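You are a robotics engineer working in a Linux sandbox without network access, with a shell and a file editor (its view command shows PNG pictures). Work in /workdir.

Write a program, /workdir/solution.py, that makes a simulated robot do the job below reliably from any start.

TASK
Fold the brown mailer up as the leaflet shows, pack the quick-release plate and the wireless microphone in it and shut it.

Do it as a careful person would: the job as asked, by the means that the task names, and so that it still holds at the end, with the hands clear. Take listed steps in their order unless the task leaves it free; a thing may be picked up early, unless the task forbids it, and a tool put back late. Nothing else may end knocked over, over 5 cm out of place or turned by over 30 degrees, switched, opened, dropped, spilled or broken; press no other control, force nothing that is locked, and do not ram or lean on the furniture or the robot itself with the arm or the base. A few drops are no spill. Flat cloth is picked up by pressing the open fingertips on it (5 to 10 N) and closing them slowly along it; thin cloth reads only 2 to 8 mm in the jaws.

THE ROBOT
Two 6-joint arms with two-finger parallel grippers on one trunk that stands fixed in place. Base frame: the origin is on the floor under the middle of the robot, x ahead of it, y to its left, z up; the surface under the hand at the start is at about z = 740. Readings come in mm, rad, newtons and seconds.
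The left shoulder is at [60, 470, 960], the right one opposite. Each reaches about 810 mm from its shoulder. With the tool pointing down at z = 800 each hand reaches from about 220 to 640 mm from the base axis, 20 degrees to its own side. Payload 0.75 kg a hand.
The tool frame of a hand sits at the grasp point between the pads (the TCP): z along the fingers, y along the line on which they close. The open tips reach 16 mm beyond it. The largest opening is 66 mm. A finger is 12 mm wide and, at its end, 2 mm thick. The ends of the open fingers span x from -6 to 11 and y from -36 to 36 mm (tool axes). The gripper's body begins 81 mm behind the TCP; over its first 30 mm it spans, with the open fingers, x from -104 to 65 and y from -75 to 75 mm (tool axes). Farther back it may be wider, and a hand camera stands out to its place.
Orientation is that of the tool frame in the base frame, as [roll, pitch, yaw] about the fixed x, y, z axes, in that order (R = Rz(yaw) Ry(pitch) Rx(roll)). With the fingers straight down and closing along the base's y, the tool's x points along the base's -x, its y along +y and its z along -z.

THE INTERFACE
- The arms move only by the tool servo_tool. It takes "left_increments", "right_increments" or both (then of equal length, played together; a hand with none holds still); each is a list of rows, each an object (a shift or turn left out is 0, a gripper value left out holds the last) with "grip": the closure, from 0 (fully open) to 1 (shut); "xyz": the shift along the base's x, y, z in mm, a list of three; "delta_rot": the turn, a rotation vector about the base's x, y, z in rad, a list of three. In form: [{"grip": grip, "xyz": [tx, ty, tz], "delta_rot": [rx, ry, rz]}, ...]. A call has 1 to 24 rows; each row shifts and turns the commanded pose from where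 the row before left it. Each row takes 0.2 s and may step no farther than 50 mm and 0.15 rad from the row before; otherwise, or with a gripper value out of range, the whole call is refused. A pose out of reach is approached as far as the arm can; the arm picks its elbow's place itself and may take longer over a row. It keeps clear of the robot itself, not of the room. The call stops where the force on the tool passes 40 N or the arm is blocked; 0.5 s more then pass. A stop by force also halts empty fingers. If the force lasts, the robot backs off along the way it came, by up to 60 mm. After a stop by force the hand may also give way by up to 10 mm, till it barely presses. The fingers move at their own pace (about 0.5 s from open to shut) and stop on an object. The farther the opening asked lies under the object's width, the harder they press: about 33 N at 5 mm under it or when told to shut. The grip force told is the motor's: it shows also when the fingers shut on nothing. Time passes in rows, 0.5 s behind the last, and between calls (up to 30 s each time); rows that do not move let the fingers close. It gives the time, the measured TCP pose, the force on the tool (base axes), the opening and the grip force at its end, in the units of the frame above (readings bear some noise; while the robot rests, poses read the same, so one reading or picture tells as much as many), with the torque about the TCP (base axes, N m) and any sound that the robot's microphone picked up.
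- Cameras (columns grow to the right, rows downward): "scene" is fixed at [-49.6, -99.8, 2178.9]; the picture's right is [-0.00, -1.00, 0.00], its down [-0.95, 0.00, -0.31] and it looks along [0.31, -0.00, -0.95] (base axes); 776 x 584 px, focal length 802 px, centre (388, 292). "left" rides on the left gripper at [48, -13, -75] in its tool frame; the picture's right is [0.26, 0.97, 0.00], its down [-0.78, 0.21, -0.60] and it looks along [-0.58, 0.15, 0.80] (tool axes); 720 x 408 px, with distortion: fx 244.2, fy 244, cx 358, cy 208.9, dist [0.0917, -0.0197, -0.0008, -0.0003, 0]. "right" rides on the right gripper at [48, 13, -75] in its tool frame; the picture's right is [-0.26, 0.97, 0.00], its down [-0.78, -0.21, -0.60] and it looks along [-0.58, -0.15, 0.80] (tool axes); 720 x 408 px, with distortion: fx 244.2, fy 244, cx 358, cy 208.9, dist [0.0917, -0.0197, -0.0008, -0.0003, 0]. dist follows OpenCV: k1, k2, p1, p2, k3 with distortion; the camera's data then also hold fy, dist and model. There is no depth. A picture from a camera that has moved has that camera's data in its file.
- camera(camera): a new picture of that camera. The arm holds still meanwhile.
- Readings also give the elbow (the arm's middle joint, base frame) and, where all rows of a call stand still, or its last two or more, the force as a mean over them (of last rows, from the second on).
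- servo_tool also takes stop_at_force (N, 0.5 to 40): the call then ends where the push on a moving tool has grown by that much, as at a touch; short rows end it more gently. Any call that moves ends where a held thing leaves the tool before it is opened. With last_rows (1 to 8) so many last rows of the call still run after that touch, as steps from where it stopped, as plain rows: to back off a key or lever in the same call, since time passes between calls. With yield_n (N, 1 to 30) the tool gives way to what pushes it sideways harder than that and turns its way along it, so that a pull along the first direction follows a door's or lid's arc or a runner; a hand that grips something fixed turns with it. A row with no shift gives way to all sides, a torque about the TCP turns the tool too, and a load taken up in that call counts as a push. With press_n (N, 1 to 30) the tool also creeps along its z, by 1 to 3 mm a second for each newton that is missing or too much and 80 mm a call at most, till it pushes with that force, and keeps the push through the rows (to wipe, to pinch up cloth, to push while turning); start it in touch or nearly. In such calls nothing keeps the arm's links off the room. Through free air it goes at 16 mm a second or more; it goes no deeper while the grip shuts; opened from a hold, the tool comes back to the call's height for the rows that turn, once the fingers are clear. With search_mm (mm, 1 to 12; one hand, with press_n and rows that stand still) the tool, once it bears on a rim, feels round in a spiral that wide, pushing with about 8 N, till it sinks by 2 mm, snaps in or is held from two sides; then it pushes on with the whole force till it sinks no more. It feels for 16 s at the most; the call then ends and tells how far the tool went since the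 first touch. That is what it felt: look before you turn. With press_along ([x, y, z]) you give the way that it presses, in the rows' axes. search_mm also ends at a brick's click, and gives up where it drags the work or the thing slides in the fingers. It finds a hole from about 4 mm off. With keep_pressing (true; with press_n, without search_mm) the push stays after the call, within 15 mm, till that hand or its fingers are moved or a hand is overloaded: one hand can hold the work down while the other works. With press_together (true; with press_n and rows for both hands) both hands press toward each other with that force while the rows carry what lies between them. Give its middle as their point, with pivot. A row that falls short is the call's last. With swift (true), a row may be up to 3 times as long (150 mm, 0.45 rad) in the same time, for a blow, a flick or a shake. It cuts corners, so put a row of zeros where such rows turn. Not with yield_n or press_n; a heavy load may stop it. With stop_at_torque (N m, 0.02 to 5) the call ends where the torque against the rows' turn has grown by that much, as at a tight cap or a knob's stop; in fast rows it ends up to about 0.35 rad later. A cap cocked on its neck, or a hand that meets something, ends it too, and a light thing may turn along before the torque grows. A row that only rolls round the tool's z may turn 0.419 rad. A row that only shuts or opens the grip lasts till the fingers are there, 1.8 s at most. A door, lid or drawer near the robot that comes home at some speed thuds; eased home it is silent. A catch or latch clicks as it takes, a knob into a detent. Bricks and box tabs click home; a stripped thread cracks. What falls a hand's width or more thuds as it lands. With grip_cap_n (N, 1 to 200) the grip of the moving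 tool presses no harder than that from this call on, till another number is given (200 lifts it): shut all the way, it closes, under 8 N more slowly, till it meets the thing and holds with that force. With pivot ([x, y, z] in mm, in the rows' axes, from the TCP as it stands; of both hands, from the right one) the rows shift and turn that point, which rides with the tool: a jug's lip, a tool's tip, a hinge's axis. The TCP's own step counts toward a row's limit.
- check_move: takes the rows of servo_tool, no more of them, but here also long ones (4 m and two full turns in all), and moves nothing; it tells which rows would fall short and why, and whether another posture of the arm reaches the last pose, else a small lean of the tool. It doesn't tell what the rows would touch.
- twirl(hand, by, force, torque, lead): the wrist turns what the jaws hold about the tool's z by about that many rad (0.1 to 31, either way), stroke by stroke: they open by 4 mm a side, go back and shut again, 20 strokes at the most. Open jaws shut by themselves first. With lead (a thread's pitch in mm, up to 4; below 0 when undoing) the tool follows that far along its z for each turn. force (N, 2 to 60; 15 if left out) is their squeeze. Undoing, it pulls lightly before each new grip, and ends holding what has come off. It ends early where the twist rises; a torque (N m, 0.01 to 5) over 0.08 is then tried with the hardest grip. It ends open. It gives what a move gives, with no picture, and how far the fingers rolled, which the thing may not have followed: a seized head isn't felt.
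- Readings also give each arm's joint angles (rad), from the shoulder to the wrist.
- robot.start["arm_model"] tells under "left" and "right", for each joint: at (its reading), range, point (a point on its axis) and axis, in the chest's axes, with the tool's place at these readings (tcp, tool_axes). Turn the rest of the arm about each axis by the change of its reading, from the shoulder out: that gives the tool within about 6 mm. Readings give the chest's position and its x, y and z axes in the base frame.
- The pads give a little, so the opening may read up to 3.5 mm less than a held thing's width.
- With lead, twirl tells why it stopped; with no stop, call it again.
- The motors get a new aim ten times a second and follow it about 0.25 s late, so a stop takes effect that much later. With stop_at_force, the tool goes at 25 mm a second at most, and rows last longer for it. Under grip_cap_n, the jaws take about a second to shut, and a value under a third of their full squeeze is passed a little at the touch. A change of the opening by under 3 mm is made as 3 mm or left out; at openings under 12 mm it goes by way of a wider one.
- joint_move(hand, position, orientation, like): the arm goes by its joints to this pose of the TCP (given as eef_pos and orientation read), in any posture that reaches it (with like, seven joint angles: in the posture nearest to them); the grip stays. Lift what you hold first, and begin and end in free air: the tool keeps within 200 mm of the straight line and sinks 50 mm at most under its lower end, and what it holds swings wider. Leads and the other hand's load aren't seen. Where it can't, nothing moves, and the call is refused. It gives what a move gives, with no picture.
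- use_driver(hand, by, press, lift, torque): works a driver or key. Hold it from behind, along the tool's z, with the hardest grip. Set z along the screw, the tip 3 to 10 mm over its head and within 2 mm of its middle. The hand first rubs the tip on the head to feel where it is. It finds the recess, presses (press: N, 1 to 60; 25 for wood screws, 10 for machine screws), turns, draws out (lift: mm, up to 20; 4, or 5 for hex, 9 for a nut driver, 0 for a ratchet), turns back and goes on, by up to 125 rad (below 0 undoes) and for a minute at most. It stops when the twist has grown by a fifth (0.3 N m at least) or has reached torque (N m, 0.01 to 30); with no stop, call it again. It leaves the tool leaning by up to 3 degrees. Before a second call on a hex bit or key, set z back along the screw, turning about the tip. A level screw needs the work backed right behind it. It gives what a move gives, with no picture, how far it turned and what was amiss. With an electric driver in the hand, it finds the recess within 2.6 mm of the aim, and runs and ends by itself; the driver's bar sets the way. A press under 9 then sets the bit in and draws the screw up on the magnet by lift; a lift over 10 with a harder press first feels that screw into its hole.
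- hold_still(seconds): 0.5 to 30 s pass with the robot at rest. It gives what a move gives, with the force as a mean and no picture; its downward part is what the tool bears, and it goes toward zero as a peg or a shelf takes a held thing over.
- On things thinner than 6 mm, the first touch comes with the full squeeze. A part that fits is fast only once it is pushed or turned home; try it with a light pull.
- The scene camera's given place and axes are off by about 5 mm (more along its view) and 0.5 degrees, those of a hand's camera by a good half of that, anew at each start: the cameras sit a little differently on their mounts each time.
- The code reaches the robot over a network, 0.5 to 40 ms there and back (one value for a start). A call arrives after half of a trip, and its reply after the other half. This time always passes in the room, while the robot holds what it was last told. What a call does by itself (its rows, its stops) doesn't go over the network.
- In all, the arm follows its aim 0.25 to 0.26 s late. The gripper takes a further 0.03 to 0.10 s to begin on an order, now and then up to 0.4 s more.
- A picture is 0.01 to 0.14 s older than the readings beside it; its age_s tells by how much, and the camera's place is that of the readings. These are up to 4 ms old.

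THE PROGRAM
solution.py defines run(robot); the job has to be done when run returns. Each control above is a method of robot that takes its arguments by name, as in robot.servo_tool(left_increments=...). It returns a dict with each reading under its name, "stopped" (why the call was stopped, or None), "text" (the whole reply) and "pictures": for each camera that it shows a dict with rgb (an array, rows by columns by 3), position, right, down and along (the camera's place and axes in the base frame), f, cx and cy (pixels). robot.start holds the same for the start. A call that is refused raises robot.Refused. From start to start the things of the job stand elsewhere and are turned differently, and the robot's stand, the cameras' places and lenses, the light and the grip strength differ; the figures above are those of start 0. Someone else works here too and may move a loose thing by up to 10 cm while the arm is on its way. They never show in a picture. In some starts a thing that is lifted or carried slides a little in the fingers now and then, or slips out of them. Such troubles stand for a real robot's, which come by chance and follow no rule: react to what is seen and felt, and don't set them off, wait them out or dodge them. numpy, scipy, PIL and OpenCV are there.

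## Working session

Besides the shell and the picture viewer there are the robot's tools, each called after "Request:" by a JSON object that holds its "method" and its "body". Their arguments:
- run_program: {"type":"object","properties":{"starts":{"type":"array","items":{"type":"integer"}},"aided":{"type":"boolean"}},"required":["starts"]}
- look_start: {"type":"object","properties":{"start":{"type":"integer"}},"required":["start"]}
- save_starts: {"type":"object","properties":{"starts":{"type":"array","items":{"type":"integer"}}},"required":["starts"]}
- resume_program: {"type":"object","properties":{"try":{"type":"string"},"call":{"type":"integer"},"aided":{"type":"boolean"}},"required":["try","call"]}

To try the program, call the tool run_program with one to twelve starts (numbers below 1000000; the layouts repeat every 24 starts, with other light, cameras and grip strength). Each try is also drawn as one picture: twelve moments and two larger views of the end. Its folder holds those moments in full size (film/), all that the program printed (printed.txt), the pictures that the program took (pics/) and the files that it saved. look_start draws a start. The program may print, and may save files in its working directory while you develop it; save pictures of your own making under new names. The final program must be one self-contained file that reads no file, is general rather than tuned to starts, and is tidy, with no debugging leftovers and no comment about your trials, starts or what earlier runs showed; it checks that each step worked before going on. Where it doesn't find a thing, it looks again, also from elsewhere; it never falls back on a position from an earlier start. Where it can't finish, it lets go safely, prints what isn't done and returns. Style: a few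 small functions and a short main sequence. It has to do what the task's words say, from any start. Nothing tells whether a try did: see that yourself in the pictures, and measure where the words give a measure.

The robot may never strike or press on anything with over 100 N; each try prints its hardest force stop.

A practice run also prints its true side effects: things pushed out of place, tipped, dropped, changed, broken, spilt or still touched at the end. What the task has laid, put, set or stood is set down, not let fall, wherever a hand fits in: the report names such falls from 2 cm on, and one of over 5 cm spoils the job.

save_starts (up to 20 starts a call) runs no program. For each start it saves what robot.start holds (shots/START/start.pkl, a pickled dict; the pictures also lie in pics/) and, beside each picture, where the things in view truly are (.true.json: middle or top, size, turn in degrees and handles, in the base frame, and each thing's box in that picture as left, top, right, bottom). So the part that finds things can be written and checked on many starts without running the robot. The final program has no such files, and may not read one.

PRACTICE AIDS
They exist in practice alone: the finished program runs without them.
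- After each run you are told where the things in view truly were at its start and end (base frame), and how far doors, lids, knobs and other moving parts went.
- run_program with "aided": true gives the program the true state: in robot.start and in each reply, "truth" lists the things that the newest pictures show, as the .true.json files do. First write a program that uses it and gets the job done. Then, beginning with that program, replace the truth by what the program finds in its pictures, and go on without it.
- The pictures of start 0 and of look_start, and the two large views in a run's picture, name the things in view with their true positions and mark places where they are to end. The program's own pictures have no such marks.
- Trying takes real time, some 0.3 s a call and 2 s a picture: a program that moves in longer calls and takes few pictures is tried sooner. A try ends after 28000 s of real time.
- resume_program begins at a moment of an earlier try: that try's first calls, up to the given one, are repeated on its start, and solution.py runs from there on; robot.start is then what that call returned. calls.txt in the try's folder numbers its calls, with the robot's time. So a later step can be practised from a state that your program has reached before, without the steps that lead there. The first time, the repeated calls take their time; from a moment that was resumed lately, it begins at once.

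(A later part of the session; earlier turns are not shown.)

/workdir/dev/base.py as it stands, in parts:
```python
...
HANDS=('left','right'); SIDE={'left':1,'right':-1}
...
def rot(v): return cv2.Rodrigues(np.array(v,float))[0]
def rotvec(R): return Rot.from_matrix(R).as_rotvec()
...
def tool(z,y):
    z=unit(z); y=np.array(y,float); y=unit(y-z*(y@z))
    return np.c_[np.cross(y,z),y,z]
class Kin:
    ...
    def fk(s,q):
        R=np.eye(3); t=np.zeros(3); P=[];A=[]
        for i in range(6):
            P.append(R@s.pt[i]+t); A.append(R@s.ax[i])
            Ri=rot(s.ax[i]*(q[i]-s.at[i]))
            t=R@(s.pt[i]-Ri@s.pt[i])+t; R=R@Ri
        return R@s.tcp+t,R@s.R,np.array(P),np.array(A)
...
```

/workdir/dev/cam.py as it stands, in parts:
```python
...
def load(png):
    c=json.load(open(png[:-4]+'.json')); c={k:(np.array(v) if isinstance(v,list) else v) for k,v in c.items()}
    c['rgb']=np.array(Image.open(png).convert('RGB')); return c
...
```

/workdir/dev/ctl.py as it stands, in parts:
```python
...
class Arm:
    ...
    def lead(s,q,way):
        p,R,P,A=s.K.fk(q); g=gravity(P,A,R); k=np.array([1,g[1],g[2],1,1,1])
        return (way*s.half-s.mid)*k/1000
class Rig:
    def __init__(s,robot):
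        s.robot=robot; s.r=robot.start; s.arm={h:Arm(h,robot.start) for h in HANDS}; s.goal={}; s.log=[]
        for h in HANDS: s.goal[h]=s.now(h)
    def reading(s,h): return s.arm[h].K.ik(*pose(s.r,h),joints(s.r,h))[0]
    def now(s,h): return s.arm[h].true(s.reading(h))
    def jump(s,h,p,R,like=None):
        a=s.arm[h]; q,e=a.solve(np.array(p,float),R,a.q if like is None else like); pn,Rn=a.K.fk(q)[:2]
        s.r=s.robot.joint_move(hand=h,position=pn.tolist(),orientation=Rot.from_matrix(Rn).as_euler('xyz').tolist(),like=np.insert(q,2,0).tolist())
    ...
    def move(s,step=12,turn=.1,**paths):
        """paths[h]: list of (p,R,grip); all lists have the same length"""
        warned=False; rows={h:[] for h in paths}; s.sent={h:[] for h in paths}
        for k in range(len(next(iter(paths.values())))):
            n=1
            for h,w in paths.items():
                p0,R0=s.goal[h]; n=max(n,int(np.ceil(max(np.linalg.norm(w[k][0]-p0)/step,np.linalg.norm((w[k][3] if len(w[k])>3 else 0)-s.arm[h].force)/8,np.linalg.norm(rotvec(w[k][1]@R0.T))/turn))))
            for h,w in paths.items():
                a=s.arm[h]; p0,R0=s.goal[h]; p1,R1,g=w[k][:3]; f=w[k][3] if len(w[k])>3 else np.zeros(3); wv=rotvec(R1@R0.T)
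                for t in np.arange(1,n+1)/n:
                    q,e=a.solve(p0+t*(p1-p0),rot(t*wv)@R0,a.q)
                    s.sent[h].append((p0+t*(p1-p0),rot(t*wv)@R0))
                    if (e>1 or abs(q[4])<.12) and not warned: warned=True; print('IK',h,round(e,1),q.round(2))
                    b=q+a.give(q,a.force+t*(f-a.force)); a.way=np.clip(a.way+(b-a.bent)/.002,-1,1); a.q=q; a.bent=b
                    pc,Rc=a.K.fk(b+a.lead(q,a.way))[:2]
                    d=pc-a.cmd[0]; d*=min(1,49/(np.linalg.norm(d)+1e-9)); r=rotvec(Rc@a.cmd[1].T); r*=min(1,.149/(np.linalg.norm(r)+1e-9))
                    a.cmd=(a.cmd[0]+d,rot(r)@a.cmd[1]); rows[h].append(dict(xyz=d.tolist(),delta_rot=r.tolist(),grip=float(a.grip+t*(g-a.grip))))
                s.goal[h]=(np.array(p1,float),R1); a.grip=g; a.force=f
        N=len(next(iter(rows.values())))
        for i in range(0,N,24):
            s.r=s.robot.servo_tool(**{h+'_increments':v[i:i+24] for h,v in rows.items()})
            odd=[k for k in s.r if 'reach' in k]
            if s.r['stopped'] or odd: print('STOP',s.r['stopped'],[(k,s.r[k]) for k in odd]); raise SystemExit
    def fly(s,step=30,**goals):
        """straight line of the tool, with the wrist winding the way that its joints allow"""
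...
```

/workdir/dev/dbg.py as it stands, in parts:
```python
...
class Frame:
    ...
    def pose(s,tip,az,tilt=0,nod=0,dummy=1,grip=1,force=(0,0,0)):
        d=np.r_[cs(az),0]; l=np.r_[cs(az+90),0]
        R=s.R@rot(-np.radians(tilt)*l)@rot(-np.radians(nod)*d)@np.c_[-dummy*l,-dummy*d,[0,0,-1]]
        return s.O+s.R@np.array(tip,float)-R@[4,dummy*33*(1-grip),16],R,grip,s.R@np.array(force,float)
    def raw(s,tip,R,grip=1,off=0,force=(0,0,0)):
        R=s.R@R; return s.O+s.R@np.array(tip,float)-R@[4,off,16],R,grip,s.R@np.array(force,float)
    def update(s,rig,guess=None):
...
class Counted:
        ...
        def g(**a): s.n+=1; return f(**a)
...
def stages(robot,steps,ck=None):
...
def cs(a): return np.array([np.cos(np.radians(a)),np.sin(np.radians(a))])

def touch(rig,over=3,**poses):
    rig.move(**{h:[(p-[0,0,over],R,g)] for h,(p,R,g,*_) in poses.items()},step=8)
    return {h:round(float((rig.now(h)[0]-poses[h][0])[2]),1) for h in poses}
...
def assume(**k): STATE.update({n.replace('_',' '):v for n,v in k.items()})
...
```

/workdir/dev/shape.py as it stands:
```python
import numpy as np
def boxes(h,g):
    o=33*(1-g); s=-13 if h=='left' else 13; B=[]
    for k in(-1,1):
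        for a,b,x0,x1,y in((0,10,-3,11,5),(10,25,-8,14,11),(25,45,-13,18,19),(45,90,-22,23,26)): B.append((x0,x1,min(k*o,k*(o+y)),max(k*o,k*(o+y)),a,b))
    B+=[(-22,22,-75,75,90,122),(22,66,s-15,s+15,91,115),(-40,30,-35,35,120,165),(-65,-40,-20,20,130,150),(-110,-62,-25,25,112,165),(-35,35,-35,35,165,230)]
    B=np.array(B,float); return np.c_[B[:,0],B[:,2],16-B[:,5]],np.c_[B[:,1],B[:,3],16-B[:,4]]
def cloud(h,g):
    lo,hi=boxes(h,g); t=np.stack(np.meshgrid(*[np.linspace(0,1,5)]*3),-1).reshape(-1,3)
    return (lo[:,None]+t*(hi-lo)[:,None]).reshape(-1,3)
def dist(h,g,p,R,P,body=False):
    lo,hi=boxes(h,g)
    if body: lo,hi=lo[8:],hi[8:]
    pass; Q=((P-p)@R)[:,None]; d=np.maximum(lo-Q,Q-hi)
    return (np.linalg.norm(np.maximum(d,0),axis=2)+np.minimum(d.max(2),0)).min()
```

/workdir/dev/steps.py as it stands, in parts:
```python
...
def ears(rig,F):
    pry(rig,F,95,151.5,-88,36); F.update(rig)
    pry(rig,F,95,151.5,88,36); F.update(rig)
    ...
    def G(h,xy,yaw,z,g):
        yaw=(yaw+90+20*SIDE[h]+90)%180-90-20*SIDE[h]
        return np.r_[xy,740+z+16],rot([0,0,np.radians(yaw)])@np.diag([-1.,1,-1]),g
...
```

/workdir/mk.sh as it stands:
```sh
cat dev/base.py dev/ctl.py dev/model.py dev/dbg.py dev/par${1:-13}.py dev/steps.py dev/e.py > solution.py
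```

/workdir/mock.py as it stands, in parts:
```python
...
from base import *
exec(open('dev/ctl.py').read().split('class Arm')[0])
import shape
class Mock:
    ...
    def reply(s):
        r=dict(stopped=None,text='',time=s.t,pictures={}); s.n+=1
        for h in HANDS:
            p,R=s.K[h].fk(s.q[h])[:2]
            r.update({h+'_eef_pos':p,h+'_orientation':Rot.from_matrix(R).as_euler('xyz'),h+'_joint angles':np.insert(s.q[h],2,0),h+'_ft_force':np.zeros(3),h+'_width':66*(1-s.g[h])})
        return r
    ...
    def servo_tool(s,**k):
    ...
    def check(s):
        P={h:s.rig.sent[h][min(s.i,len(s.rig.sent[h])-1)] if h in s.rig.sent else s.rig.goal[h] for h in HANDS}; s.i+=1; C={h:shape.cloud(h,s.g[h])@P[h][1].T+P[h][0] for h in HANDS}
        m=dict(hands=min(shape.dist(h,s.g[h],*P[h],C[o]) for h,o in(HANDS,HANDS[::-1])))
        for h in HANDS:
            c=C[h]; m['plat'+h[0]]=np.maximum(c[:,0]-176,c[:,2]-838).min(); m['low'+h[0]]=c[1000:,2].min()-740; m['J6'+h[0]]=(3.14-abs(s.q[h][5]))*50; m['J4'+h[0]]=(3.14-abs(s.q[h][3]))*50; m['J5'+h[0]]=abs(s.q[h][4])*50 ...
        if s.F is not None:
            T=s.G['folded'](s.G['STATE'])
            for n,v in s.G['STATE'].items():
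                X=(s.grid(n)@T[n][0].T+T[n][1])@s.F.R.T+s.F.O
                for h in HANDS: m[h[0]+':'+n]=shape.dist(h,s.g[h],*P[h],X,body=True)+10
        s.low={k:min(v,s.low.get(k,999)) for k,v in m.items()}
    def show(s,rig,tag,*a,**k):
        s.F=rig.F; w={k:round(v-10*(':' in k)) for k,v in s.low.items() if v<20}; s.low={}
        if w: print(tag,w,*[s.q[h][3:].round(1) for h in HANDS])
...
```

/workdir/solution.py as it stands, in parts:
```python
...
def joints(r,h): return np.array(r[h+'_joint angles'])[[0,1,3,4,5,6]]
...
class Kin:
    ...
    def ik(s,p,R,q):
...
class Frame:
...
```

Request:
{"method": "resume_program", "body": {"try": "031_start13", "call": 6, "aided": true}}

```text
start 13: the program ran to its end; ended at 61 s after 26 calls; force stops 0; side effects: return box front is still touched; picture: runs/036_start13/film.png
truly, at the start (base frame, mm): brown mailer middle [287.0, -17.0, 741.0], turned -85.0 degrees; quick-release plate middle [507.0, 217.0, 748.0], turned 1.0 degrees; brown mailer inside top [291.0, -17.0, 743.0], turned -85.0 degrees; wireless microphone middle [451.0, -298.0, 749.0], turned 132.0 degrees; brown mailer left back ear middle [367.0, 113.0, 741.0], turned to 0.0 degrees (shut 90.0, open 0.0); brown mailer left lid wing middle [461.0, 110.0, 741.0], turned to 0.0 degrees (shut 90.0, open 0.0); brown mailer left wall top middle [272.0, 147.0, 741.0], turned to 0.0 degrees (shut 90.0, open 0.0); brown mailer left inner wall middle [269.0, 181.0, 741.0], turned to 0.0 degrees (shut 90.0, open 0.0); brown mailer left outer wall middle [275.0, 112.0, 741.0], turned to 0.0 degrees (shut 90.0, open 0.0); brown mailer back wall middle [380.0, -9.0, 741.0], turned to -0.0 degrees (shut 90.0, open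 0.0); brown mailer lid middle [470.0, 0.0, 741.0], turned to -0.0 degrees (shut 90.0, open 0.0); brown mailer left front ear middle [184.0, 97.0, 741.0], turned to -0.0 degrees (shut 90.0, open 0.0); brown mailer tuck flap middle [558.0, 7.0, 741.0], turned to -0.0 degrees (shut 90.0, open 0.0); brown mailer right inner wall middle [305.0, -215.0, 741.0], turned to 0.0 degrees (shut 90.0, open 0.0); brown mailer right wall top middle [302.0, -181.0, 741.0], turned to 0.0 degrees (shut 90.0, open 0.0); brown mailer right outer wall middle [298.0, -147.0, 741.0], turned to 0.0 degrees (shut 90.0, open 0.0)
truly, at the end (base frame, mm): brown mailer middle [432.0, 7.0, 742.0], turned -86.0 degrees; quick-release plate middle [404.0, 432.0, 748.0], turned 90.0 degrees; brown mailer inside top [436.0, 7.0, 743.0], turned -86.0 degrees; wireless microphone middle [401.0, -432.0, 749.0], turned 91.0 degrees; brown mailer right front ear middle [374.0, -120.0, 772.0], turned to 13.1 degrees (shut 90.0, open 0.0); brown mailer front wall middle [358.0, 1.0, 770.0], turned to 66.5 degrees (shut 90.0, open 0.0); brown mailer right outer wall middle [442.0, -123.0, 741.0], turned to -0.0 degrees (shut 90.0, open 0.0); brown mailer right wall top middle [445.0, -158.0, 742.0], turned to 0.8 degrees (shut 90.0, open 0.0); brown mailer right back ear middle [533.0, -108.0, 747.0], turned to 11.6 degrees (shut 90.0, open 0.0); brown mailer back wall middle [525.0, 14.0, 742.0], turned to 0.0 degrees (shut 90.0, open 0.0); brown mailer right inner wall middle [448.0, -192.0, 742.0], turned to -0.0 degrees (shut 90.0, open 0.0); brown mailer left front ear middle [354.0, 123.0, 771.0], turned to 10.4 degrees (shut 90.0, open 0.0); brown mailer left outer wall middle [422.0, 136.0,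 741.0], turned to -0.0 degrees (shut 90.0, open 0.0); brown mailer left back ear middle [514.0, 135.0, 747.0], turned to 10.9 degrees (shut 90.0, open 0.0); brown mailer left wall top middle [419.0, 171.0, 742.0], turned to 1.0 degrees (shut 90.0, open 0.0); brown mailer right lid wing middle [626.0, -89.0, 742.0], turned to 0.2 degrees (shut 90.0, open 0.0)
truly, parts that move: brown mailer left back ear turns from 90 (shut) to 0 (open) degrees: 0 at the start, 0 to 32.8 on the way, 10.9 at the end; brown mailer left lid wing turns from 90 (shut) to 0 (open) degrees: 0 at the start, 0 to 0 on the way, 0 at the end; brown mailer left wall top turns from 90 (shut) to 0 (open) degrees: 0 at the start, 0 to 1 on the way, 1 at the end; brown mailer left inner wall turns from 90 (shut) to 0 (open) degrees: 0 at the start, 0 to 0 on the way, 0 at the end; brown mailer left outer wall turns from 90 (shut) to 0 (open) degrees: 0 at the start, 0 to 0.6 on the way, -0 at the end; brown mailer back wall turns from 90 (shut) to 0 (open) degrees: -0 at the start, -0 to -0 on the way, 0 at the end; brown mailer lid turns from 90 (shut) to 0 (open) degrees: -0 at the start, -0 to 0.1 on the way, 0.1 at the end; brown mailer left front ear turns from 90 (shut) to 0 (open) degrees: -0 at the start, -0 to 31.4 on the way, 10.4 at the end
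('drag', {'left': 0.3, 'right': -1.3}) [399.0, -3.0, 741.0] -89.0 0 |  | l[1,0,0]F[-13,9,12] r[4,-2,0]F[-13,-10,11]
drag [399.0, -3.0, 742.0] -89.0 0 |  | l[-1,0,0]F[-2,2,-8] r[1,0,1]F[-1,-2,-7]
## home call 11 t 26.1
('in', {'left': 0.7, 'right': -1.4}) [400.0, -2.0, 742.0] -89.0 0 |  | l[0,4,0]F[-8,17,12] r[2,-4,1]F[-8,-13,7]
up [400.0, -3.0, 742.0] -89.0 0 | lfe31 rfe33 | l[0,8,-3]F[5,1,0] r[2,-9,-1]F[6,-3,0]
off [398.0, -3.0, 742.0] -89.0 0 | lfe12 rfe12 | l[0,0,-1]F[-1,2,-6] r[1,0,1]F[0,-2,-7]
('in', {'left': 0.1, 'right': -1.4}) [398.0, -3.0, 742.0] -89.0 0 |  | l[3,5,0]F[-15,14,8] r[4,-7,0]F[-15,-16,7]
up [399.0, -3.0, 742.0] -89.0 0 | lbe33 rbe34 | l[3,10,0]F[14,-4,-1] r[5,-9,2]F[14,3,-1]
off [399.0, -2.0, 742.0] -89.0 0 | lfe12 lbe11 rbe12 | l[2,1,2]F[-2,1,-8] r[2,-1,2]F[-1,-1,-6]
## ears call 23 t 44.7
('touch', {'left': 2.0, 'right': -0.2}) [399.0, -5.0, 741.0] -89.0 0 | lfe12 lbe11 rfe12 rbe12 | l[0,-3,5]F[-14,18,9] r[-1,-1,3]F[-8,-10,15]
in2 [400.0, -2.0, 741.0] -91.0 0 | F7 lfe11 lbe11 rfe26 rbe12 | l[-2,1,0]F[8,-9,16] r[-1,-2,-3]F[-5,-11,3]
22 [400.0, -2.0, 741.0] -91.0 0 | F36 lfe11 lbe11 rfe27 rbe12 | l[-2,2,0]F[5,-3,18] r[4,0,-1]F[6,5,-17]
60 [398.0, -1.0, 741.0] -91.0 0 | F74 lfe11 lbe11 rfe13 rbe12 lo1 | l[-3,2,0]F[6,4,20] r[7,-3,-1]F[2,4,-14]
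STOP stopped in row 6 (right hand): the held thing left the tool; the commanded pose is now the measured one []
```

View /workdir/runs/036_start13/film.png

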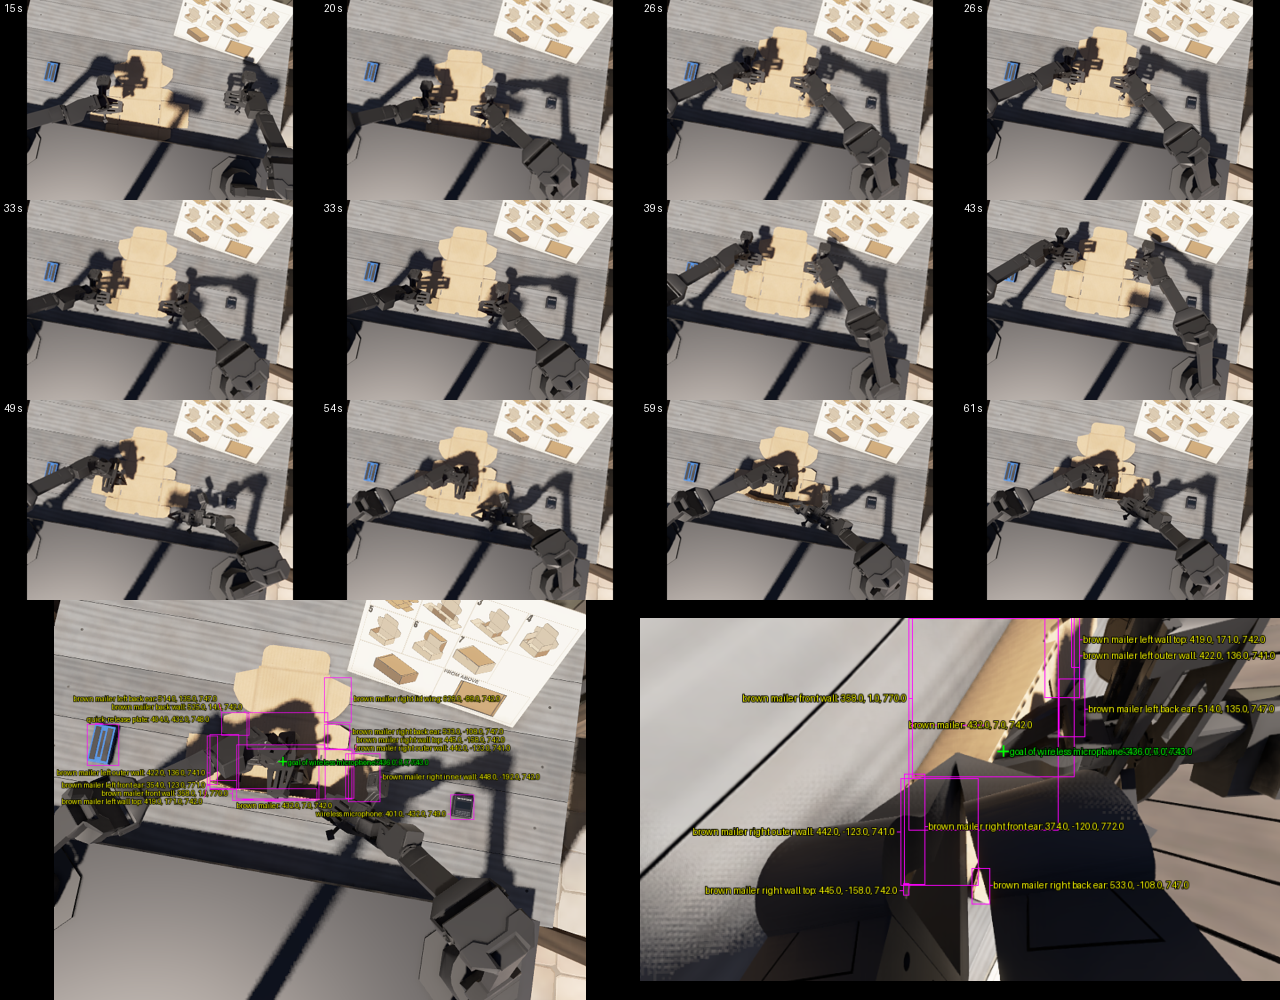

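```bash
cd /workdir && cat > dev/e.py <<'E'
def front(rig,F):
    assume(back=0,lid=0,tuck=0,right_wing=0,left_wing=0,front=0)
    H=lambda z,u=68,f=0,fv=0: F.pose([u,0,z],90,-12,28,1,1,(0,-fv,-f))
    def W(u,r,z,force=(0,0,0),az=0,el=30,roll=0):
        R=F.R.T@F.pose([0,0,0],180-az,90-el,0,-1)[1]@rot([0,0,np.radians(roll)]); return F.raw([u,-(61.5+r),z],R,0,-33,force)
    rig.fly(left=H(60,-60),right=W(175,52,50))
    rig.move(left=[H(15)],right=[W(168,52,15)],step=20); dz=touch(rig,left=H(3),right=W(168,52,1)); show(rig,('touch',dz))
    hz=3+dz['left']; dz=dz['right']+1
    rig.move(left=[H(hz,f=8)]*3,right=[W(172,52,dz+10),W(158,54,dz+4),W(100,54,dz+3)],step=10)
    rig.move(left=[H(hz,f=12)],right=[W(82,54,dz+4,(-3,0,2))],step=6); show(rig,'in2')
    def arc(th,f): return W(82,50*cs(th)[0]+9*cs(th)[1],dz+3+50*cs(th)[1]-6*cs(th)[0]*(th>90),(0,f*cs(th)[1],f*cs(th)[0]),min(th*.3,20),np.interp(th,[60,150],[30,42]),np.interp(th,[80,140],[0,-40]))
    for ths in ((6,12,22,35,48,60),(75,),(90,),(105,),(120,),(135,),(148,),(160,)):
        rig.move(right=[arc(t,np.interp(t,[0,11,130,160],[0,8,8,24])) for t in ths],left=[H(hz,f=18,fv=7*cs(t)[1]) for t in ths],step=10); assume(front=min(ths[-1],140)); show(rig,ths[-1],['scene'] if ths[-1] in(160,) else [])
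    ths=(140,125,110,95,80); assume(front=90); rig.move(right=[arc(t,np.interp(t,[70,140],[0,8])) for t in ths],left=[H(hz,f=16,fv=np.interp(t,[70,140],[0,7])) for t in ths],step=12); show(rig,'back')
    assume(front=72); p=arc(80,0); q=arc(60,0); rig.move(right=[(q[0],p[1],p[2]),(q[0]+F.R@[100,-10,40],*p[1:3])],left=[H(hz,f=8),H(10)]); rig.move(left=[H(90,-100)],step=25); show(rig,'out',['scene']); F.update(rig)
    print(rig.r.keys())
def run(robot): stages(robot,[front],'036_start13/ears.pkl')
E
sh mk.sh; python3 mock.py | grep -v update
```

```text
('touch', {'left': -3.0, 'right': -3.0}) {'lowr': 7} [0.5 1.1 2.2] [ 1.9  1.  -1.4]
in2 {'lowr': 10} [0.5 1.1 2.2] [ 2.1  0.9 -1.2]
60 {'lowr': 15} [0.5 1.1 2.2] [ 2.5  0.7 -1.3]
75 {'hands': 14} [0.5 1.1 2.2] [ 2.5  0.7 -1.2]
90 {'hands': 7} [0.5 1.1 2.2] [ 2.4  0.6 -1.3]
105 {'hands': 1} [0.5 1.1 2.2] [ 2.3  0.5 -1.4]
120 {'hands': -1} [0.5 1.1 2.2] [ 2.3  0.5 -1.5]
135 {'hands': -1} [0.5 1.1 2.2] [ 2.2  0.4 -1.6]
148 {'hands': -1, 'J5r': 19, 'l:front': 7} [0.5 1.1 2.2] [ 2.1  0.4 -1.6]
160 {'hands': -3, 'J5r': 19, 'l:front': 10} [0.5 1.1 2.2] [ 2.1  0.4 -1.6]
back {'hands': -3} [0.5 1.1 2.2] [ 2.5  0.6 -1.2]
out {'hands': 15} [0.6 1.  1.9] [ 2.2  0.7 -1.2]
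dict_keys(['stopped', 'text', 'time', 'pictures', 'left_eef_pos', 'left_orientation', 'left_joint angles', 'left_ft_force', 'left_width', 'right_eef_pos', 'right_orientation', 'right_joint angles', 'right_ft_force', 'right_width'])
## front call 39 t 26.6
time 27 calls 17
```

```bash
cd /workdir && cat >> dev/shape.py <<'E'
NAMES='a0 a1 a2 a3 b0 b1 b2 b3 rail cam body neck dummy wrist'.split()
def who(h,g,p,R,P,body=False):
    lo,hi=boxes(h,g); Q=((P-p)@R)[:,None]; d=np.maximum(lo-Q,Q-hi); D=np.linalg.norm(np.maximum(d,0),axis=2)+np.minimum(d.max(2),0)
    if body: D[:,:8]=999
    i,j=np.unravel_index(D.argmin(),D.shape); return D[i,j],i,NAMES[j]
E
python3 - <<'E'
s=open('/workdir/mock.py').read()
s=s.replace("m=dict(hands=min(shape.dist(h,s.g[h],*P[h],C[o]) for h,o in(HANDS,HANDS[::-1])))",
"""m={}; tag={}
        d,i,n,h,o=min((*shape.who(h,s.g[h],*P[h],C[o]),h,o) for h,o in(HANDS,HANDS[::-1])); m['hands']=d; tag['hands']=f'{h[0]}.{n}/{shape.NAMES[i//125]}'""")
s=s.replace("for h in HANDS: m[h[0]+':'+n]=shape.dist(h,s.g[h],*P[h],X,body=True)+10",
"""for h in HANDS:
                    d,i,w=shape.who(h,s.g[h],*P[h],X,body=n not in s.G['AVOID']); m[h[0]+':'+n]=d+10; tag[h[0]+':'+n]=w""")
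s=s.replace("s.low={k:min(v,s.low.get(k,999)) for k,v in m.items()}","for k,v in m.items():\n            if v<s.low.get(k,(999,))[0]: s.low[k]=(v,tag.get(k,''))")
s=s.replace("w={k:round(v-10*(':' in k)) for k,v in s.low.items() if v<20}","w=' '.join(f\"{k}({t})={v-10*(':' in k):.0f}\".replace('()','') for k,(v,t) in s.low.items() if v<15)")
open('/workdir/mock.py','w').write(s)
E
echo "AVOID=set()" >> dev/dbg.py
sed -i "s/; print(rig.r.keys())//; /print(rig.r.keys())/d" dev/e.py; sh mk.sh; python3 mock.py | grep -v update; sed -i 's/\[0,-40\]/[0,40]/' dev/e.py; sh mk.sh;  python3 mock.py | grep -v update
```

```text
('touch', {'left': -3.0, 'right': -3.0}) lowr=7 [0.5 1.1 2.2] [ 1.9  1.  -1.4]
in2 lowr=10 [0.5 1.1 2.2] [ 2.1  0.9 -1.2]
60 lowr=15 [0.5 1.1 2.2] [ 2.5  0.7 -1.3]
75 hands(l.rail/b0)=14 [0.5 1.1 2.2] [ 2.5  0.7 -1.2]
90 hands(l.rail/b0)=7 [0.5 1.1 2.2] [ 2.4  0.6 -1.3]
105 hands(l.rail/b0)=1 [0.5 1.1 2.2] [ 2.3  0.5 -1.4]
120 hands(l.rail/b0)=-1 [0.5 1.1 2.2] [ 2.3  0.5 -1.5]
135 hands(l.rail/b1)=-1 [0.5 1.1 2.2] [ 2.2  0.4 -1.6]
148 hands(l.rail/b2)=-1 [0.5 1.1 2.2] [ 2.1  0.4 -1.6]
160 hands(l.rail/b2)=-3 [0.5 1.1 2.2] [ 2.1  0.4 -1.6]
back hands(l.rail/b2)=-3 [0.5 1.1 2.2] [ 2.5  0.6 -1.2]
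## front call 39 t 26.6
time 27 calls 17
('touch', {'left': -3.0, 'right': -3.0}) lowr=7 [0.5 1.1 2.2] [ 1.9  1.  -1.4]
in2 lowr=10 [0.5 1.1 2.2] [ 2.1  0.9 -1.2]
60 lowr=15 [0.5 1.1 2.2] [ 2.5  0.7 -1.3]
75 hands(l.rail/b0)=14 [0.5 1.1 2.2] [ 2.5  0.7 -1.2]
90 hands(l.rail/b0)=7 [0.5 1.1 2.2] [ 2.4  0.6 -1. ]
105 hands(l.rail/b0)=9 [0.5 1.1 2.2] [ 2.2  0.5 -0.7]
120 hands(l.cam/b2)=9 [0.5 1.1 2.2] [ 2.1  0.5 -0.5]
135 hands(r.b2/cam)=-3 [0.5 1.1 2.2] [ 2.   0.5 -0.2]
148 hands(l.cam/b2)=-5 [0.5 1.1 2.2] [ 1.9  0.5 -0. ]
160 hands(l.cam/b2)=-3 [0.5 1.1 2.2] [ 1.9  0.5 -0. ]
back hands(r.b2/cam)=-5 [0.5 1.1 2.2] [ 2.5  0.6 -1.2]
## front call 39 t 26.6
time 27 calls 17
```

```bash
cd /workdir && python3 - <<'E'
s=open('dev/ctl.py').read()
a=s.index("                    pc,Rc=a.K.fk(b+a.lead"); b=s.index("    def fly")
s=s[:a]+'''                    rows[h].append((*a.K.fk(b+a.lead(q,a.way))[:2],float(a.grip+t*(g-a.grip))))
                s.goal[h]=(np.array(p1,float),R1); a.grip=g; a.force=f
        i=0; N=len(next(iter(rows.values())))
        while i<N:
            s.r=s.robot.servo_tool(**{h+'_increments':[s.arm[h].row(*w) for w in v[i:i+24]] for h,v in rows.items()})
            odd=[k for k in s.r if 'reach' in k]; why=s.r['stopped']
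            if why and 'left the tool' in why:
                print('slip',why[:40]); i+=int(why.split('row ')[1].split()[0].strip(':'))-1
                for h in rows: s.arm[h].cmd=pose(s.r,h)
            elif why or odd: print('STOP',why,[(k,s.r[k]) for k in odd]); raise SystemExit
            else: i+=24
'''+s[b:]
s=s.replace("class Rig:",'''    def row(s,p,R,grip):
        d=p-s.cmd[0]; d*=min(1,49/(np.linalg.norm(d)+1e-9)); r=rotvec(R@s.cmd[1].T); r*=min(1,.149/(np.linalg.norm(r)+1e-9))
        s.cmd=(s.cmd[0]+d,rot(r)@s.cmd[1]); return dict(xyz=d.tolist(),delta_rot=r.tolist(),grip=grip)
class Rig:''')
open('dev/ctl.py','w').write(s)
E
cat >> dev/steps.py <<'E'
def crease(rig,F,s,top,name):
    """s=1: back wall, -1: front wall"""
    H=lambda z,u=68,f=0,fv=0: F.pose([u,s*12,z],90,s*8,30,1,1,(0,s*fv,-f))
    W=lambda u,r,z,force=(0,0,0),az=0: F.pose([u,s*(61.5+r),z],180+s*az,60,0,s,0,force)
    rig.fly(left=H(70,-20),right=W(175,52,50))
    rig.move(left=[H(15)],right=[W(168,52,15)],step=20); dz=touch(rig,left=H(3),right=W(168,52,1)); show(rig,('touch',dz))
    hz=3+dz['left']; dz=dz['right']+1
    rig.move(left=[H(hz,f=8)]*3+[H(hz,f=12)],right=[W(172,52,dz+10),W(158,54,dz+4),W(100,54,dz+3),W(82,54,dz+4,(-3,0,2))],step=10)
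    def arc(th,f): return W(82,50*cs(th)[0]+6+8*cs(th)[1],dz+3+42*cs(th)[1],(0,-s*f*cs(th)[1],f*cs(th)[0]),th*(.5 if s>0 else .3))
    ths=np.r_[6,12,np.linspace(22,top,4)]
    rig.move(right=[arc(t,min(8,t*.9)) for t in ths],left=[H(hz,f=17,fv=7*cs(t)[1]) for t in ths],step=10); assume(**{name:top}); show(rig,top,['scene'])
    rest=.55*(top-10); assume(**{name:rest})
    p=arc(rest-14,0); rig.move(right=[arc(rest+12,4),arc(rest,0),p,(p[0]+F.R@[90,0,10],*p[1:])],left=[H(hz,f=15,fv=4),H(hz,f=10),H(hz,f=10),H(hz,f=10)],step=14)
    rig.move(left=[H(hz),H(25),H(90,-120)],step=20); show(rig,'out',['scene']); F.update(rig)
def front1(rig,F): assume(back=0,lid=0,tuck=0,right_wing=0,left_wing=0,front=0); crease(rig,F,-1,72,'front')
def front2(rig,F):
    def W(th,gap=0,r=33,f=0,e=50):
        rad=np.r_[0,-cs(th)[0],cs(th)[1]]; n=np.r_[0,cs(th)[::-1]]; out=cs(e)[0]*np.r_[1,0,0]+cs(e)[1]*rad
        return F.raw(np.r_[10,-61.5,1.5]+33*rad+(r-33)*out/cs(e)[1],tool(-out,n),1-gap/66,0,(0,0,-f))
    assume(front=36); rig.fly(right=W(44,36,85)); rig.move(right=[W(44,36),W(44,4),W(44),W(44)]); show(rig,'pinch')
    for ths in ((60,75,90),(105,120),(130,140)):
        rig.move(right=[W(t,f=5) for t in ths]); assume(front=ths[-1]); show(rig,ths[-1],['scene'])
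    assume(front=70); rig.move(right=[W(t,f=4) for t in (125,110,95,80)]+[W(70),W(70,30),W(70,30,90)]); show(rig,'out',['scene']); F.update(rig)
def back1(rig,F): assume(back=0,lid=0,tuck=0,right_wing=0,left_wing=0,front=70); crease(rig,F,1,46,'back')
def back2(rig,F):
    assume(back=18,lid=0,tuck=0,right_wing=0,left_wing=0,front=70)
    H=lambda z,u=30,f=0,fv=0: F.pose([u,-15,z],90,10,15,1,1,(0,fv,-f))
    def W(th,gap,ft=0,fr=0,d=24,off=1.5):
        phi=np.interp(th,[20,45,90,130,150,168],[26,14,0,-12,-22,-42])
        rad=np.r_[0,cs(th)]; n=np.r_[0,cs(th+90)]; u=np.array([1.,0,0]); out=cs(phi)[0]*u+cs(phi)[1]*n
        R=np.c_[rad,np.cross(-out,rad),-out]
        return F.raw([87.3+d,61.5,1.5]+136*rad-off*n,R,1-gap/66,-np.sign(R[:,1]@n)*gap/2,ft*n-fr*rad)
    rig.fly(left=H(80),right=W(18,66,d=90,off=10))
    rig.move(left=[H(3),H(3,f=14)],right=[W(18,66,d=60,off=18),W(18,66,off=22)],step=16); show(rig,'in',['right'])
    assume(back=90)
    rig.move(right=[W(22,60,2,off=12),W(36,30,3.7,off=6),W(50,0,3.7)]+[W(t,0,3.7,max(0,t-60)*.27) for t in (60,75,90)],left=[H(3,f=14,fv=2)]*6,step=14); show(rig,90,['scene'])
    rig.move(left=[H(3),H(30),H(80,-60),H(80,-240)],step=25); show(rig,'free')
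    for ths in ((100,110,120),(130,138),(146,)):
        rig.move(right=[W(t,0,3.7,np.interp(t,[110,160],[8,0])) for t in ths],step=14); assume(back=ths[-1]); show(rig,ths[-1],['scene','left'])
    assume(back=80)
    rig.move(right=[W(t,0,np.interp(t,[70,146],[0,3.7]),np.interp(t,[70,110,160],[1,6,0])) for t in (135,120,105,90,80,70)],step=14); show(rig,'up')
    p=W(70,0); rig.move(right=[(p[0],p[1],.5),(p[0]-70*p[1][:,2],p[1],.5)]); show(rig,'end',['scene']); F.update(rig)
E
echo "def run(robot): stages(robot,[front1,front2,back1,back2],'036_start13/ears.pkl')" > dev/e.py; sh mk.sh; python3 mock.py | grep -v update
```

```text
('touch', {'left': -3.0, 'right': -3.0}) lowr=7 [0.5 0.9 2.2] [ 1.9  1.  -1.4]
72 hands(r.b0/rail)=12 lowr=10 [0.5 0.9 2.2] [ 2.6  0.7 -1.3]
out hands(l.rail/b0)=14 [0.7 0.9 1.7] [ 2.1  1.  -1.3]
## front1 call 30 t 17.7
pinch platr=-39 lowr=7 [0.7 0.9 1.7] [-2.8  0.7 -1.1]
IK right 26.1 [ 1.03  0.6   2.04 -3.05  0.36 -0.68]
90 J4r=4 [0.7 0.9 1.7] [-3.1  0.5  0.7]
IK right 298.4 [ 0.67  0.59  2.18 -3.05  0.61  0.75]
120 J4r=4 [0.7 0.9 1.7] [-3.1  0.9  0.9]
IK right 398.7 [ 0.36  0.58  2.45 -3.05  0.95  0.98]
140 lowr=-1 J4r=4 r:back(rail)=4 [0.7 0.9 1.7] [-3.1  1.1  1.1]
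IK right 425.2 [ 0.27  0.58  2.54 -3.05  1.03  1.04]
out lowr=8 J4r=4 J5r=15 [0.7 0.9 1.7] [-3.1  0.3  0.1]
## front2 call 37 t 39.199999999999996
IK right 129.6 [ 0.92  0.34  2.25 -3.05  0.3   0.08]
('touch', {'left': -3.0, 'right': -3.0}) platr=-7 lowr=7 J4r=4 J5r=12 [0.4 0.6 2.2] [1.4 1.  2.5]
46 lowr=10 [0.4 0.6 2.2] [1.1 1.4 2.8]
out lowr=14 [0.7 0.6 1.6] [1.3 1.1 2.5]
## back1 call 46 t 66.7
## back2 call 55 t 88.00000000000001
time 88 calls 33
```

```bash
cd /workdir && cat > pt.py <<'E'
import runpy,pickle,numpy as np,sys
sys.path.insert(0,'dev'); import shape
G=runpy.run_path('solution.py'); globals().update({k:v for k,v in G.items() if not k.startswith('__')})
ST=pickle.load(open('shots/13/start.pkl','rb')); K={h:Kin(ST['arm_model'][h]) for h in HANDS}
def best(h,path):
    out=[]
    for q4 in (-2,0,2):
      for q5 in (1,-1):
        for q6 in (-2,0,2):
            q=np.array([-.8*SIDE[h]*-1,.5,1.5,q4,q5,q6]); q[0]=joints(ST,h)[0]; q,e=K[h].ik(*path[0][:2],q)
            if e>1: continue
            Q=[];E=0
            for p in path: q,e=K[h].ik(*p[:2],q); Q.append(q); E=max(E,e)
            Q=np.array(Q); m=np.minimum(Q-K[h].rng[:,0],K[h].rng[:,1]-Q).min()
            if E<1: out.append((min(m,np.abs(Q[:,4]).min()),Q))
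    if not out: return 'none'
    m,Q=max(out,key=lambda t:t[0]+.01*(t[1][0,4]>0)); c=np.concatenate([shape.cloud(h,p[2])@p[1].T+p[0] for p in path])
    body=np.concatenate([shape.cloud(h,p[2])[1000:]@p[1].T+p[0] for p in path])
    return f"m={m:.2f} J5min={np.abs(Q[:,4]).min():.2f} elb={Q[:,2].min():.2f} plat={np.maximum(c[:,0]-176,c[:,2]-838).min():.0f} low={body[:,2].min()-740:.0f} {Q[0,3:].round(1)}->{Q[-1,3:].round(1)}"
E
cat > t8.py <<'E'
from pt import *
print(K['right'].rng.round(2).tolist())
F=Frame(400,0,-np.pi/2)
def W(th,e,sg,u,ph=0):
    rad=np.r_[0,-cs(th)[0],cs(th)[1]]; n=np.r_[0,cs(th)[::-1]]; out=cs(e)[0]*np.r_[1,0,0]+cs(e)[1]*rad
    return F.raw(np.r_[u,-61.5,1.5]+33*rad,tool(-out,sg*n),1)
for e,u in ((25,70),(40,50),(65,20),(80,0),(90,0),(105,30)):
    for sg in (1,-1): print(e,u,sg,best('right',[W(t,e,sg,u) for t in range(46,142,5)]))
E
python3 t8.py
```

```text
[[-3.05, 3.05], [-1.82, 1.22], [0.03, 3.11], [-3.05, 3.05], [-1.83, 2.2], [-3.05, 3.05]]
25 70 1 m=0.25 J5min=0.95 elb=1.68 plat=27 low=-32 [ 2.7  1.2 -0.8]->[1.6 1.3 1.5]
25 70 -1 m=0.26 J5min=0.94 elb=1.65 plat=18 low=-22 [-0.4 -1.2 -0.8]->[-1.6 -1.3  1.5]
40 50 1 none
40 50 -1 m=0.22 J5min=0.54 elb=1.40 plat=11 low=-8 [-0.  -0.9 -0.9]->[-1.9 -1.3  1.8]
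65 20 1 none
65 20 -1 none
80 0 1 none
80 0 -1 none
90 0 1 none
90 0 -1 none
105 30 1 none
105 30 -1 none
```

```bash
cd /workdir && sed -i 's/^for e,u in .*/for e,u in ((50,50),(55,60),(60,60),(70,70),(80,75)):/; /rng/d' t8.py && python3 t8.py
```

```text
50 50 1 none
50 50 -1 m=0.18 J5min=0.28 elb=1.22 plat=9 low=0 [ 0.3 -0.7 -1.1]->[-2.1 -1.4  2. ]
55 60 1 none
55 60 -1 m=0.16 J5min=0.16 elb=1.16 plat=6 low=4 [ 0.5 -0.6 -1.2]->[-2.2 -1.4  2. ]
60 60 1 none
60 60 -1 m=0.05 J5min=0.05 elb=1.06 plat=3 low=7 [-2.4  0.6  1.7]->[-2.2 -1.5  2.1]
70 70 1 none
70 70 -1 m=0.05 J5min=0.22 elb=0.86 plat=-0 low=13 [-1.9  0.6  1.3]->[ 0.8  1.7 -0.9]
80 75 1 none
80 75 -1 none
```

```bash
cd /workdir && python3 - <<'E'
s=open('dev/steps.py').read()
a=s.index("def front1"); b=s.index("def back1")
s=s[:a]+'''def front(rig,F):
    assume(back=0,lid=0,tuck=0,right_wing=0,left_wing=0,front=0)
    H=lambda z,u=66,f=0,fv=0: F.pose([u,4,z],90,-14,28,1,1,(0,-fv,-f))
    def W(u,r,z,force=(0,0,0),az=0,el=30,roll=0,g=0):
        R=F.R.T@F.pose([0,0,0],180-az,90-el,0,-1)[1]@rot([0,0,np.radians(roll)]); return F.raw([u,-(61.5+r),z],R,g,-33*(1-g),force)
    rig.fly(left=H(70,-20),right=W(175,52,50))
    rig.move(left=[H(15)],right=[W(168,52,15)],step=20); dz=touch(rig,left=H(3),right=W(168,52,1)); show(rig,('touch',dz))
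    hz=3+dz['left']; dz=dz['right']+1
    rig.move(left=[H(hz,f=8)]*3+[H(hz,f=12)],right=[W(172,52,dz+10),W(158,54,dz+4),W(100,54,dz+3),W(82,54,dz+4,(-3,0,2))],step=10)
    def arc(th,f):
        out=np.interp(th,[0,60,140],[0,8,5]); c,s=cs(th); I=lambda a,b: np.interp(th,a,b)
        return W(82,50*c+out*s,dz+3+48*s-out*c,(0,f*s,f*c),I([0,70],[0,22]),I([60,150],[30,48]),I([45,75,95,140],[0,30,30,0]),I([75,95],[0,1]))
    for ths in ((6,12,22,35,48,60),(75,),(85,95),(110,),(125,),(138,),(150,),(162,)):
        rig.move(right=[arc(t,np.interp(t,[0,8,130,160],[0,7,7,22])) for t in ths],left=[H(hz,f=18,fv=6*cs(t)[1]) for t in ths],step=10); assume(front=min(ths[-1],140)); show(rig,ths[-1],['scene'] if ths[-1] in(162,) else [])
    ths=(140,125,110,95); assume(front=90); rig.move(right=[arc(t,np.interp(t,[70,140],[0,7])) for t in ths],left=[H(hz,f=16,fv=np.interp(t,[70,140],[0,6])) for t in ths],step=12); show(rig,'back')
    assume(front=72); p=arc(95,0); q=arc(60,0); rig.move(right=[(q[0]*[1,1,0]+p[0]*[0,0,1],*p[1:3]),(q[0]+F.R@[100,-10,40],*p[1:3])],left=[H(hz,f=8),H(hz,f=3)]); rig.move(left=[H(30),H(90,-120)],step=25); show(rig,'out',['scene']); F.update(rig)
'''+s[b:]
s=s.replace("p=arc(95,0); q=arc(60,0); rig.move(right=[(q[0]*[1,1,0]+p[0]*[0,0,1],*p[1:3]),(q[0]+F.R@[100,-10,40],*p[1:3])]","p=arc(95,0); rig.move(right=[(p[0]+F.R@[0,-30,0],*p[1:3]),(p[0]+F.R@[100,-45,40],*p[1:3])]")
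open('dev/steps.py','w').write(s)
E
echo "def run(robot): stages(robot,[front,back1,back2],'036_start13/ears.pkl')" > dev/e.py; sh mk.sh; python3 mock.py | grep -v update
```

```text
('touch', {'left': -3.0, 'right': -3.0}) lowr=7 [0.5 1.1 2.2] [ 1.9  1.  -1.4]
60 lowr=10 [0.5 1.1 2.2] [ 2.5  0.8 -1. ]
162 hands(l.b1/b0)=14 [0.5 1.1 2.2] [ 1.9  0.4 -0.7]
## front call 38 t 26.099999999999998
('touch', {'left': -3.0, 'right': -3.0}) lowr=7 [0.4 0.6 2.2] [1.4 1.  2.5]
46 lowr=10 [0.4 0.6 2.2] [1.1 1.4 2.8]
out lowr=14 [0.7 0.6 1.6] [1.3 1.1 2.5]
## back1 call 46 t 46.5
## back2 call 55 t 67.80000000000001
time 68 calls 33
```

```bash
cd /workdir && sed -i 's/F.pose(\[u,s\*12,z\],90,s\*8,30/F.pose([u,s*38,z],90,s*8,30/' dev/steps.py && sh mk.sh; python3 mock.py | grep -v update | tail -6
```

```text
('touch', {'left': -3.0, 'right': -3.0}) lowr=7 [0.3 0.7 2.2] [1.4 1.  2.5]
46 hands(l.rail/a0)=9 lowr=10 [0.3 0.7 2.2] [1.1 1.4 2.8]
out hands(r.a0/rail)=12 lowr=14 [0.6 0.6 1.6] [1.3 1.1 2.5]
## back1 call 46 t 46.5
## back2 call 55 t 67.80000000000001
time 68 calls 33
```

Request:
{"method": "resume_program", "body": {"try": "036_start13", "call": 23, "aided": true}}

```text
start 13: the program ran to its end; ended at 65 s after 12 calls; force stops 1, the hardest at 40 N; side effects: return box front is still touched; return box right front ear is still touched; picture: runs/037_start13/film.png
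truly, at the start (base frame, mm): brown mailer middle [287.0, -17.0, 741.0], turned -85.0 degrees; quick-release plate middle [507.0, 217.0, 748.0], turned 1.0 degrees; brown mailer inside top [291.0, -17.0, 743.0], turned -85.0 degrees; wireless microphone middle [451.0, -298.0, 749.0], turned 132.0 degrees; brown mailer left back ear middle [367.0, 113.0, 741.0], turned to 0.0 degrees (shut 90.0, open 0.0); brown mailer left lid wing middle [461.0, 110.0, 741.0], turned to 0.0 degrees (shut 90.0, open 0.0); brown mailer left wall top middle [272.0, 147.0, 741.0], turned to 0.0 degrees (shut 90.0, open 0.0); brown mailer left inner wall middle [269.0, 181.0, 741.0], turned to 0.0 degrees (shut 90.0, open 0.0); brown mailer left outer wall middle [275.0, 112.0, 741.0], turned to 0.0 degrees (shut 90.0, open 0.0); brown mailer back wall middle [380.0, -9.0, 741.0], turned to -0.0 degrees (shut 90.0, open 0.0); brown mailer lid middle [470.0, 0.0, 741.0], turned to -0.0 degrees (shut 90.0, open 0.0); brown mailer left front ear middle [184.0, 97.0, 741.0], turned to -0.0 degrees (shut 90.0, open 0.0); brown mailer tuck flap middle [558.0, 7.0, 741.0], turned to -0.0 degrees (shut 90.0, open 0.0); brown mailer right inner wall middle [305.0, -215.0, 741.0], turned to 0.0 degrees (shut 90.0, open 0.0); brown mailer right wall top middle [302.0, -181.0, 741.0], turned to 0.0 degrees (shut 90.0, open 0.0); brown mailer right outer wall middle [298.0, -147.0, 741.0], turned to 0.0 degrees (shut 90.0, open 0.0)
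truly, at the end (base frame, mm): brown mailer middle [402.0, 3.0, 741.0], turned -84.0 degrees; quick-release plate middle [404.0, 432.0, 748.0], turned 90.0 degrees; brown mailer inside top [406.0, 3.0, 743.0], turned -84.0 degrees; wireless microphone middle [401.0, -432.0, 749.0], turned 91.0 degrees; brown mailer right front ear middle [372.0, -122.0, 767.0], turned to -19.3 degrees (shut 90.0, open 0.0); brown mailer right outer wall middle [416.0, -126.0, 742.0], turned to 0.3 degrees (shut 90.0, open 0.0); brown mailer front wall middle [366.0, -1.0, 760.0], turned to 143.4 degrees (shut 90.0, open 0.0); brown mailer right wall top middle [419.0, -161.0, 742.0], turned to 0.5 degrees (shut 90.0, open 0.0); brown mailer back wall middle [495.0, 13.0, 741.0], turned to -0.0 degrees (shut 90.0, open 0.0); brown mailer right inner wall middle [423.0, -195.0, 742.0], turned to -0.1 degrees (shut 90.0, open 0.0); brown mailer right back ear middle [506.0, -109.0, 747.0], turned to 11.5 degrees (shut 90.0, open 0.0); brown mailer left front ear middle [347.0, 119.0, 767.0], turned to -19.5 degrees (shut 90.0, open 0.0); brown mailer left outer wall middle [388.0, 132.0, 742.0], turned to 0.0 degrees (shut 90.0, open 0.0); brown mailer lid middle [585.0, 22.0, 742.0], turned to 0.0 degrees (shut 90.0, open 0.0); brown mailer right lid wing middle [598.0, -87.0, 742.0], turned to 1.0 degrees (shut 90.0, open 0.0); brown mailer left back ear middle [480.0, 134.0, 747.0], turned to 10.9 degrees (shut 90.0, open 0.0)
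truly, parts that move: brown mailer left back ear turns from 90 (shut) to 0 (open) degrees: 0 at the start, 0 to 32.8 on the way, 10.9 at the end; brown mailer left lid wing turns from 90 (shut) to 0 (open) degrees: 0 at the start, 0 to 0 on the way, 0 at the end; brown mailer left wall top turns from 90 (shut) to 0 (open) degrees: 0 at the start, 0 to 0.2 on the way, 0.2 at the end; brown mailer left inner wall turns from 90 (shut) to 0 (open) degrees: 0 at the start, 0 to 0 on the way, 0 at the end; brown mailer left outer wall turns from 90 (shut) to 0 (open) degrees: 0 at the start, -3.5 to 0.7 on the way, 0 at the end; brown mailer back wall turns from 90 (shut) to 0 (open) degrees: -0 at the start, -0.3 to -0 on the way, -0 at the end; brown mailer lid turns from 90 (shut) to 0 (open) degrees: -0 at the start, -0 to -0 on the way, 0 at the end; brown mailer left front ear turns from 90 (shut) to 0 (open) degrees: -0 at the start, -19.5 to 31.4 on the way, -19.5 at the end
('touch', {'left': 1.8, 'right': -0.4}) [400.0, -6.0, 741.0] -89.0 0 | lfe12 lbe11 rfe12 rbe12 | l[0,-2,5]F[-14,18,10] r[-2,-1,3]F[-7,-9,15]
60 [400.0, -2.0, 741.0] -91.0 0 | F62 lfe11 lbe11 rfe13 rbe12 lo1 | l[-2,2,0]F[3,4,19] r[4,-3,-2]F[0,5,-14]
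75 [399.0, -2.0, 741.0] -91.0 0 | F76 lfe11 lbe11 rfe13 rbe12 lo1 | l[-3,2,0]F[5,4,20] r[3,-3,-3]F[-8,-2,-10]
95 [399.0, -2.0, 741.0] -91.0 0 | F100 lfe11 lbe11 rfe13 rbe12 rt2 | l[-3,2,0]F[16,-8,19] r[3,1,4]F[-13,-4,8]
110 [399.0, -2.0, 743.0] -91.0 0 | F104 lfe11 lbe11 rfe12 rbe12 lo-1 ro-1 rt2 | l[-3,2,1]F[1,9,23] r[-7,2,-1]F[-22,-9,10]
125 [400.0, -2.0, 746.0] -91.0 0 | F116 lfe10 lbe11 rfe12 rbe12 lo-4 ro-4 rt5 | l[-2,2,4]F[3,4,24] r[-12,7,-1]F[-22,-5,12]
138 [403.0, -1.0, 741.0] -89.0 0 | F135 lfe-1 lbe11 rfe-1 rbe12 rt1 rw1 | l[-1,4,0]F[5,3,16] r[1,-4,-1]F[-20,-13,15]
150 [403.0, 2.0, 741.0] -86.0 0 | F138 lfe-6 lbe11 rfe-6 rbe12 rt1 rw1 | l[2,6,0]F[7,1,16] r[2,-4,4]F[-22,-14,24]
STOP stopped in row 2 (right hand): the force on the tool passed its limit at 40 N (the readings are from after the stop); the commanded pose is now the measured one []
```

```bash
cd /workdir && python3 - <<'E'
s=open('dev/steps.py').read()
s=s.replace("((6,12,22,35,48,60),(75,),(85,95),(110,),(125,),(138,),(150,),(162,))","((6,12,22,35,48,60,75,85,95),(110,125),(138,))").replace("in(162,)","in(138,)")
s=s.replace("np.interp(t,[0,8,130,160],[0,7,7,22])","np.interp(t,[0,8,95,110,125,138],[0,7,7,12,12,9])")
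s=s.replace("(0,f*s,f*c),I([0,70]","(0,f*s,f*c-I([90,105],[0,.3*f])),I([0,70]")
s=s.replace("ths=(140,125,110,95)","ths=(125,110,95)")
open('dev/steps.py','w').write(s)
E
sh mk.sh; python3 mock.py | grep -v update | tail -2
```

```text
## back2 call 50 t 64.10000000000001
time 64 calls 28
```

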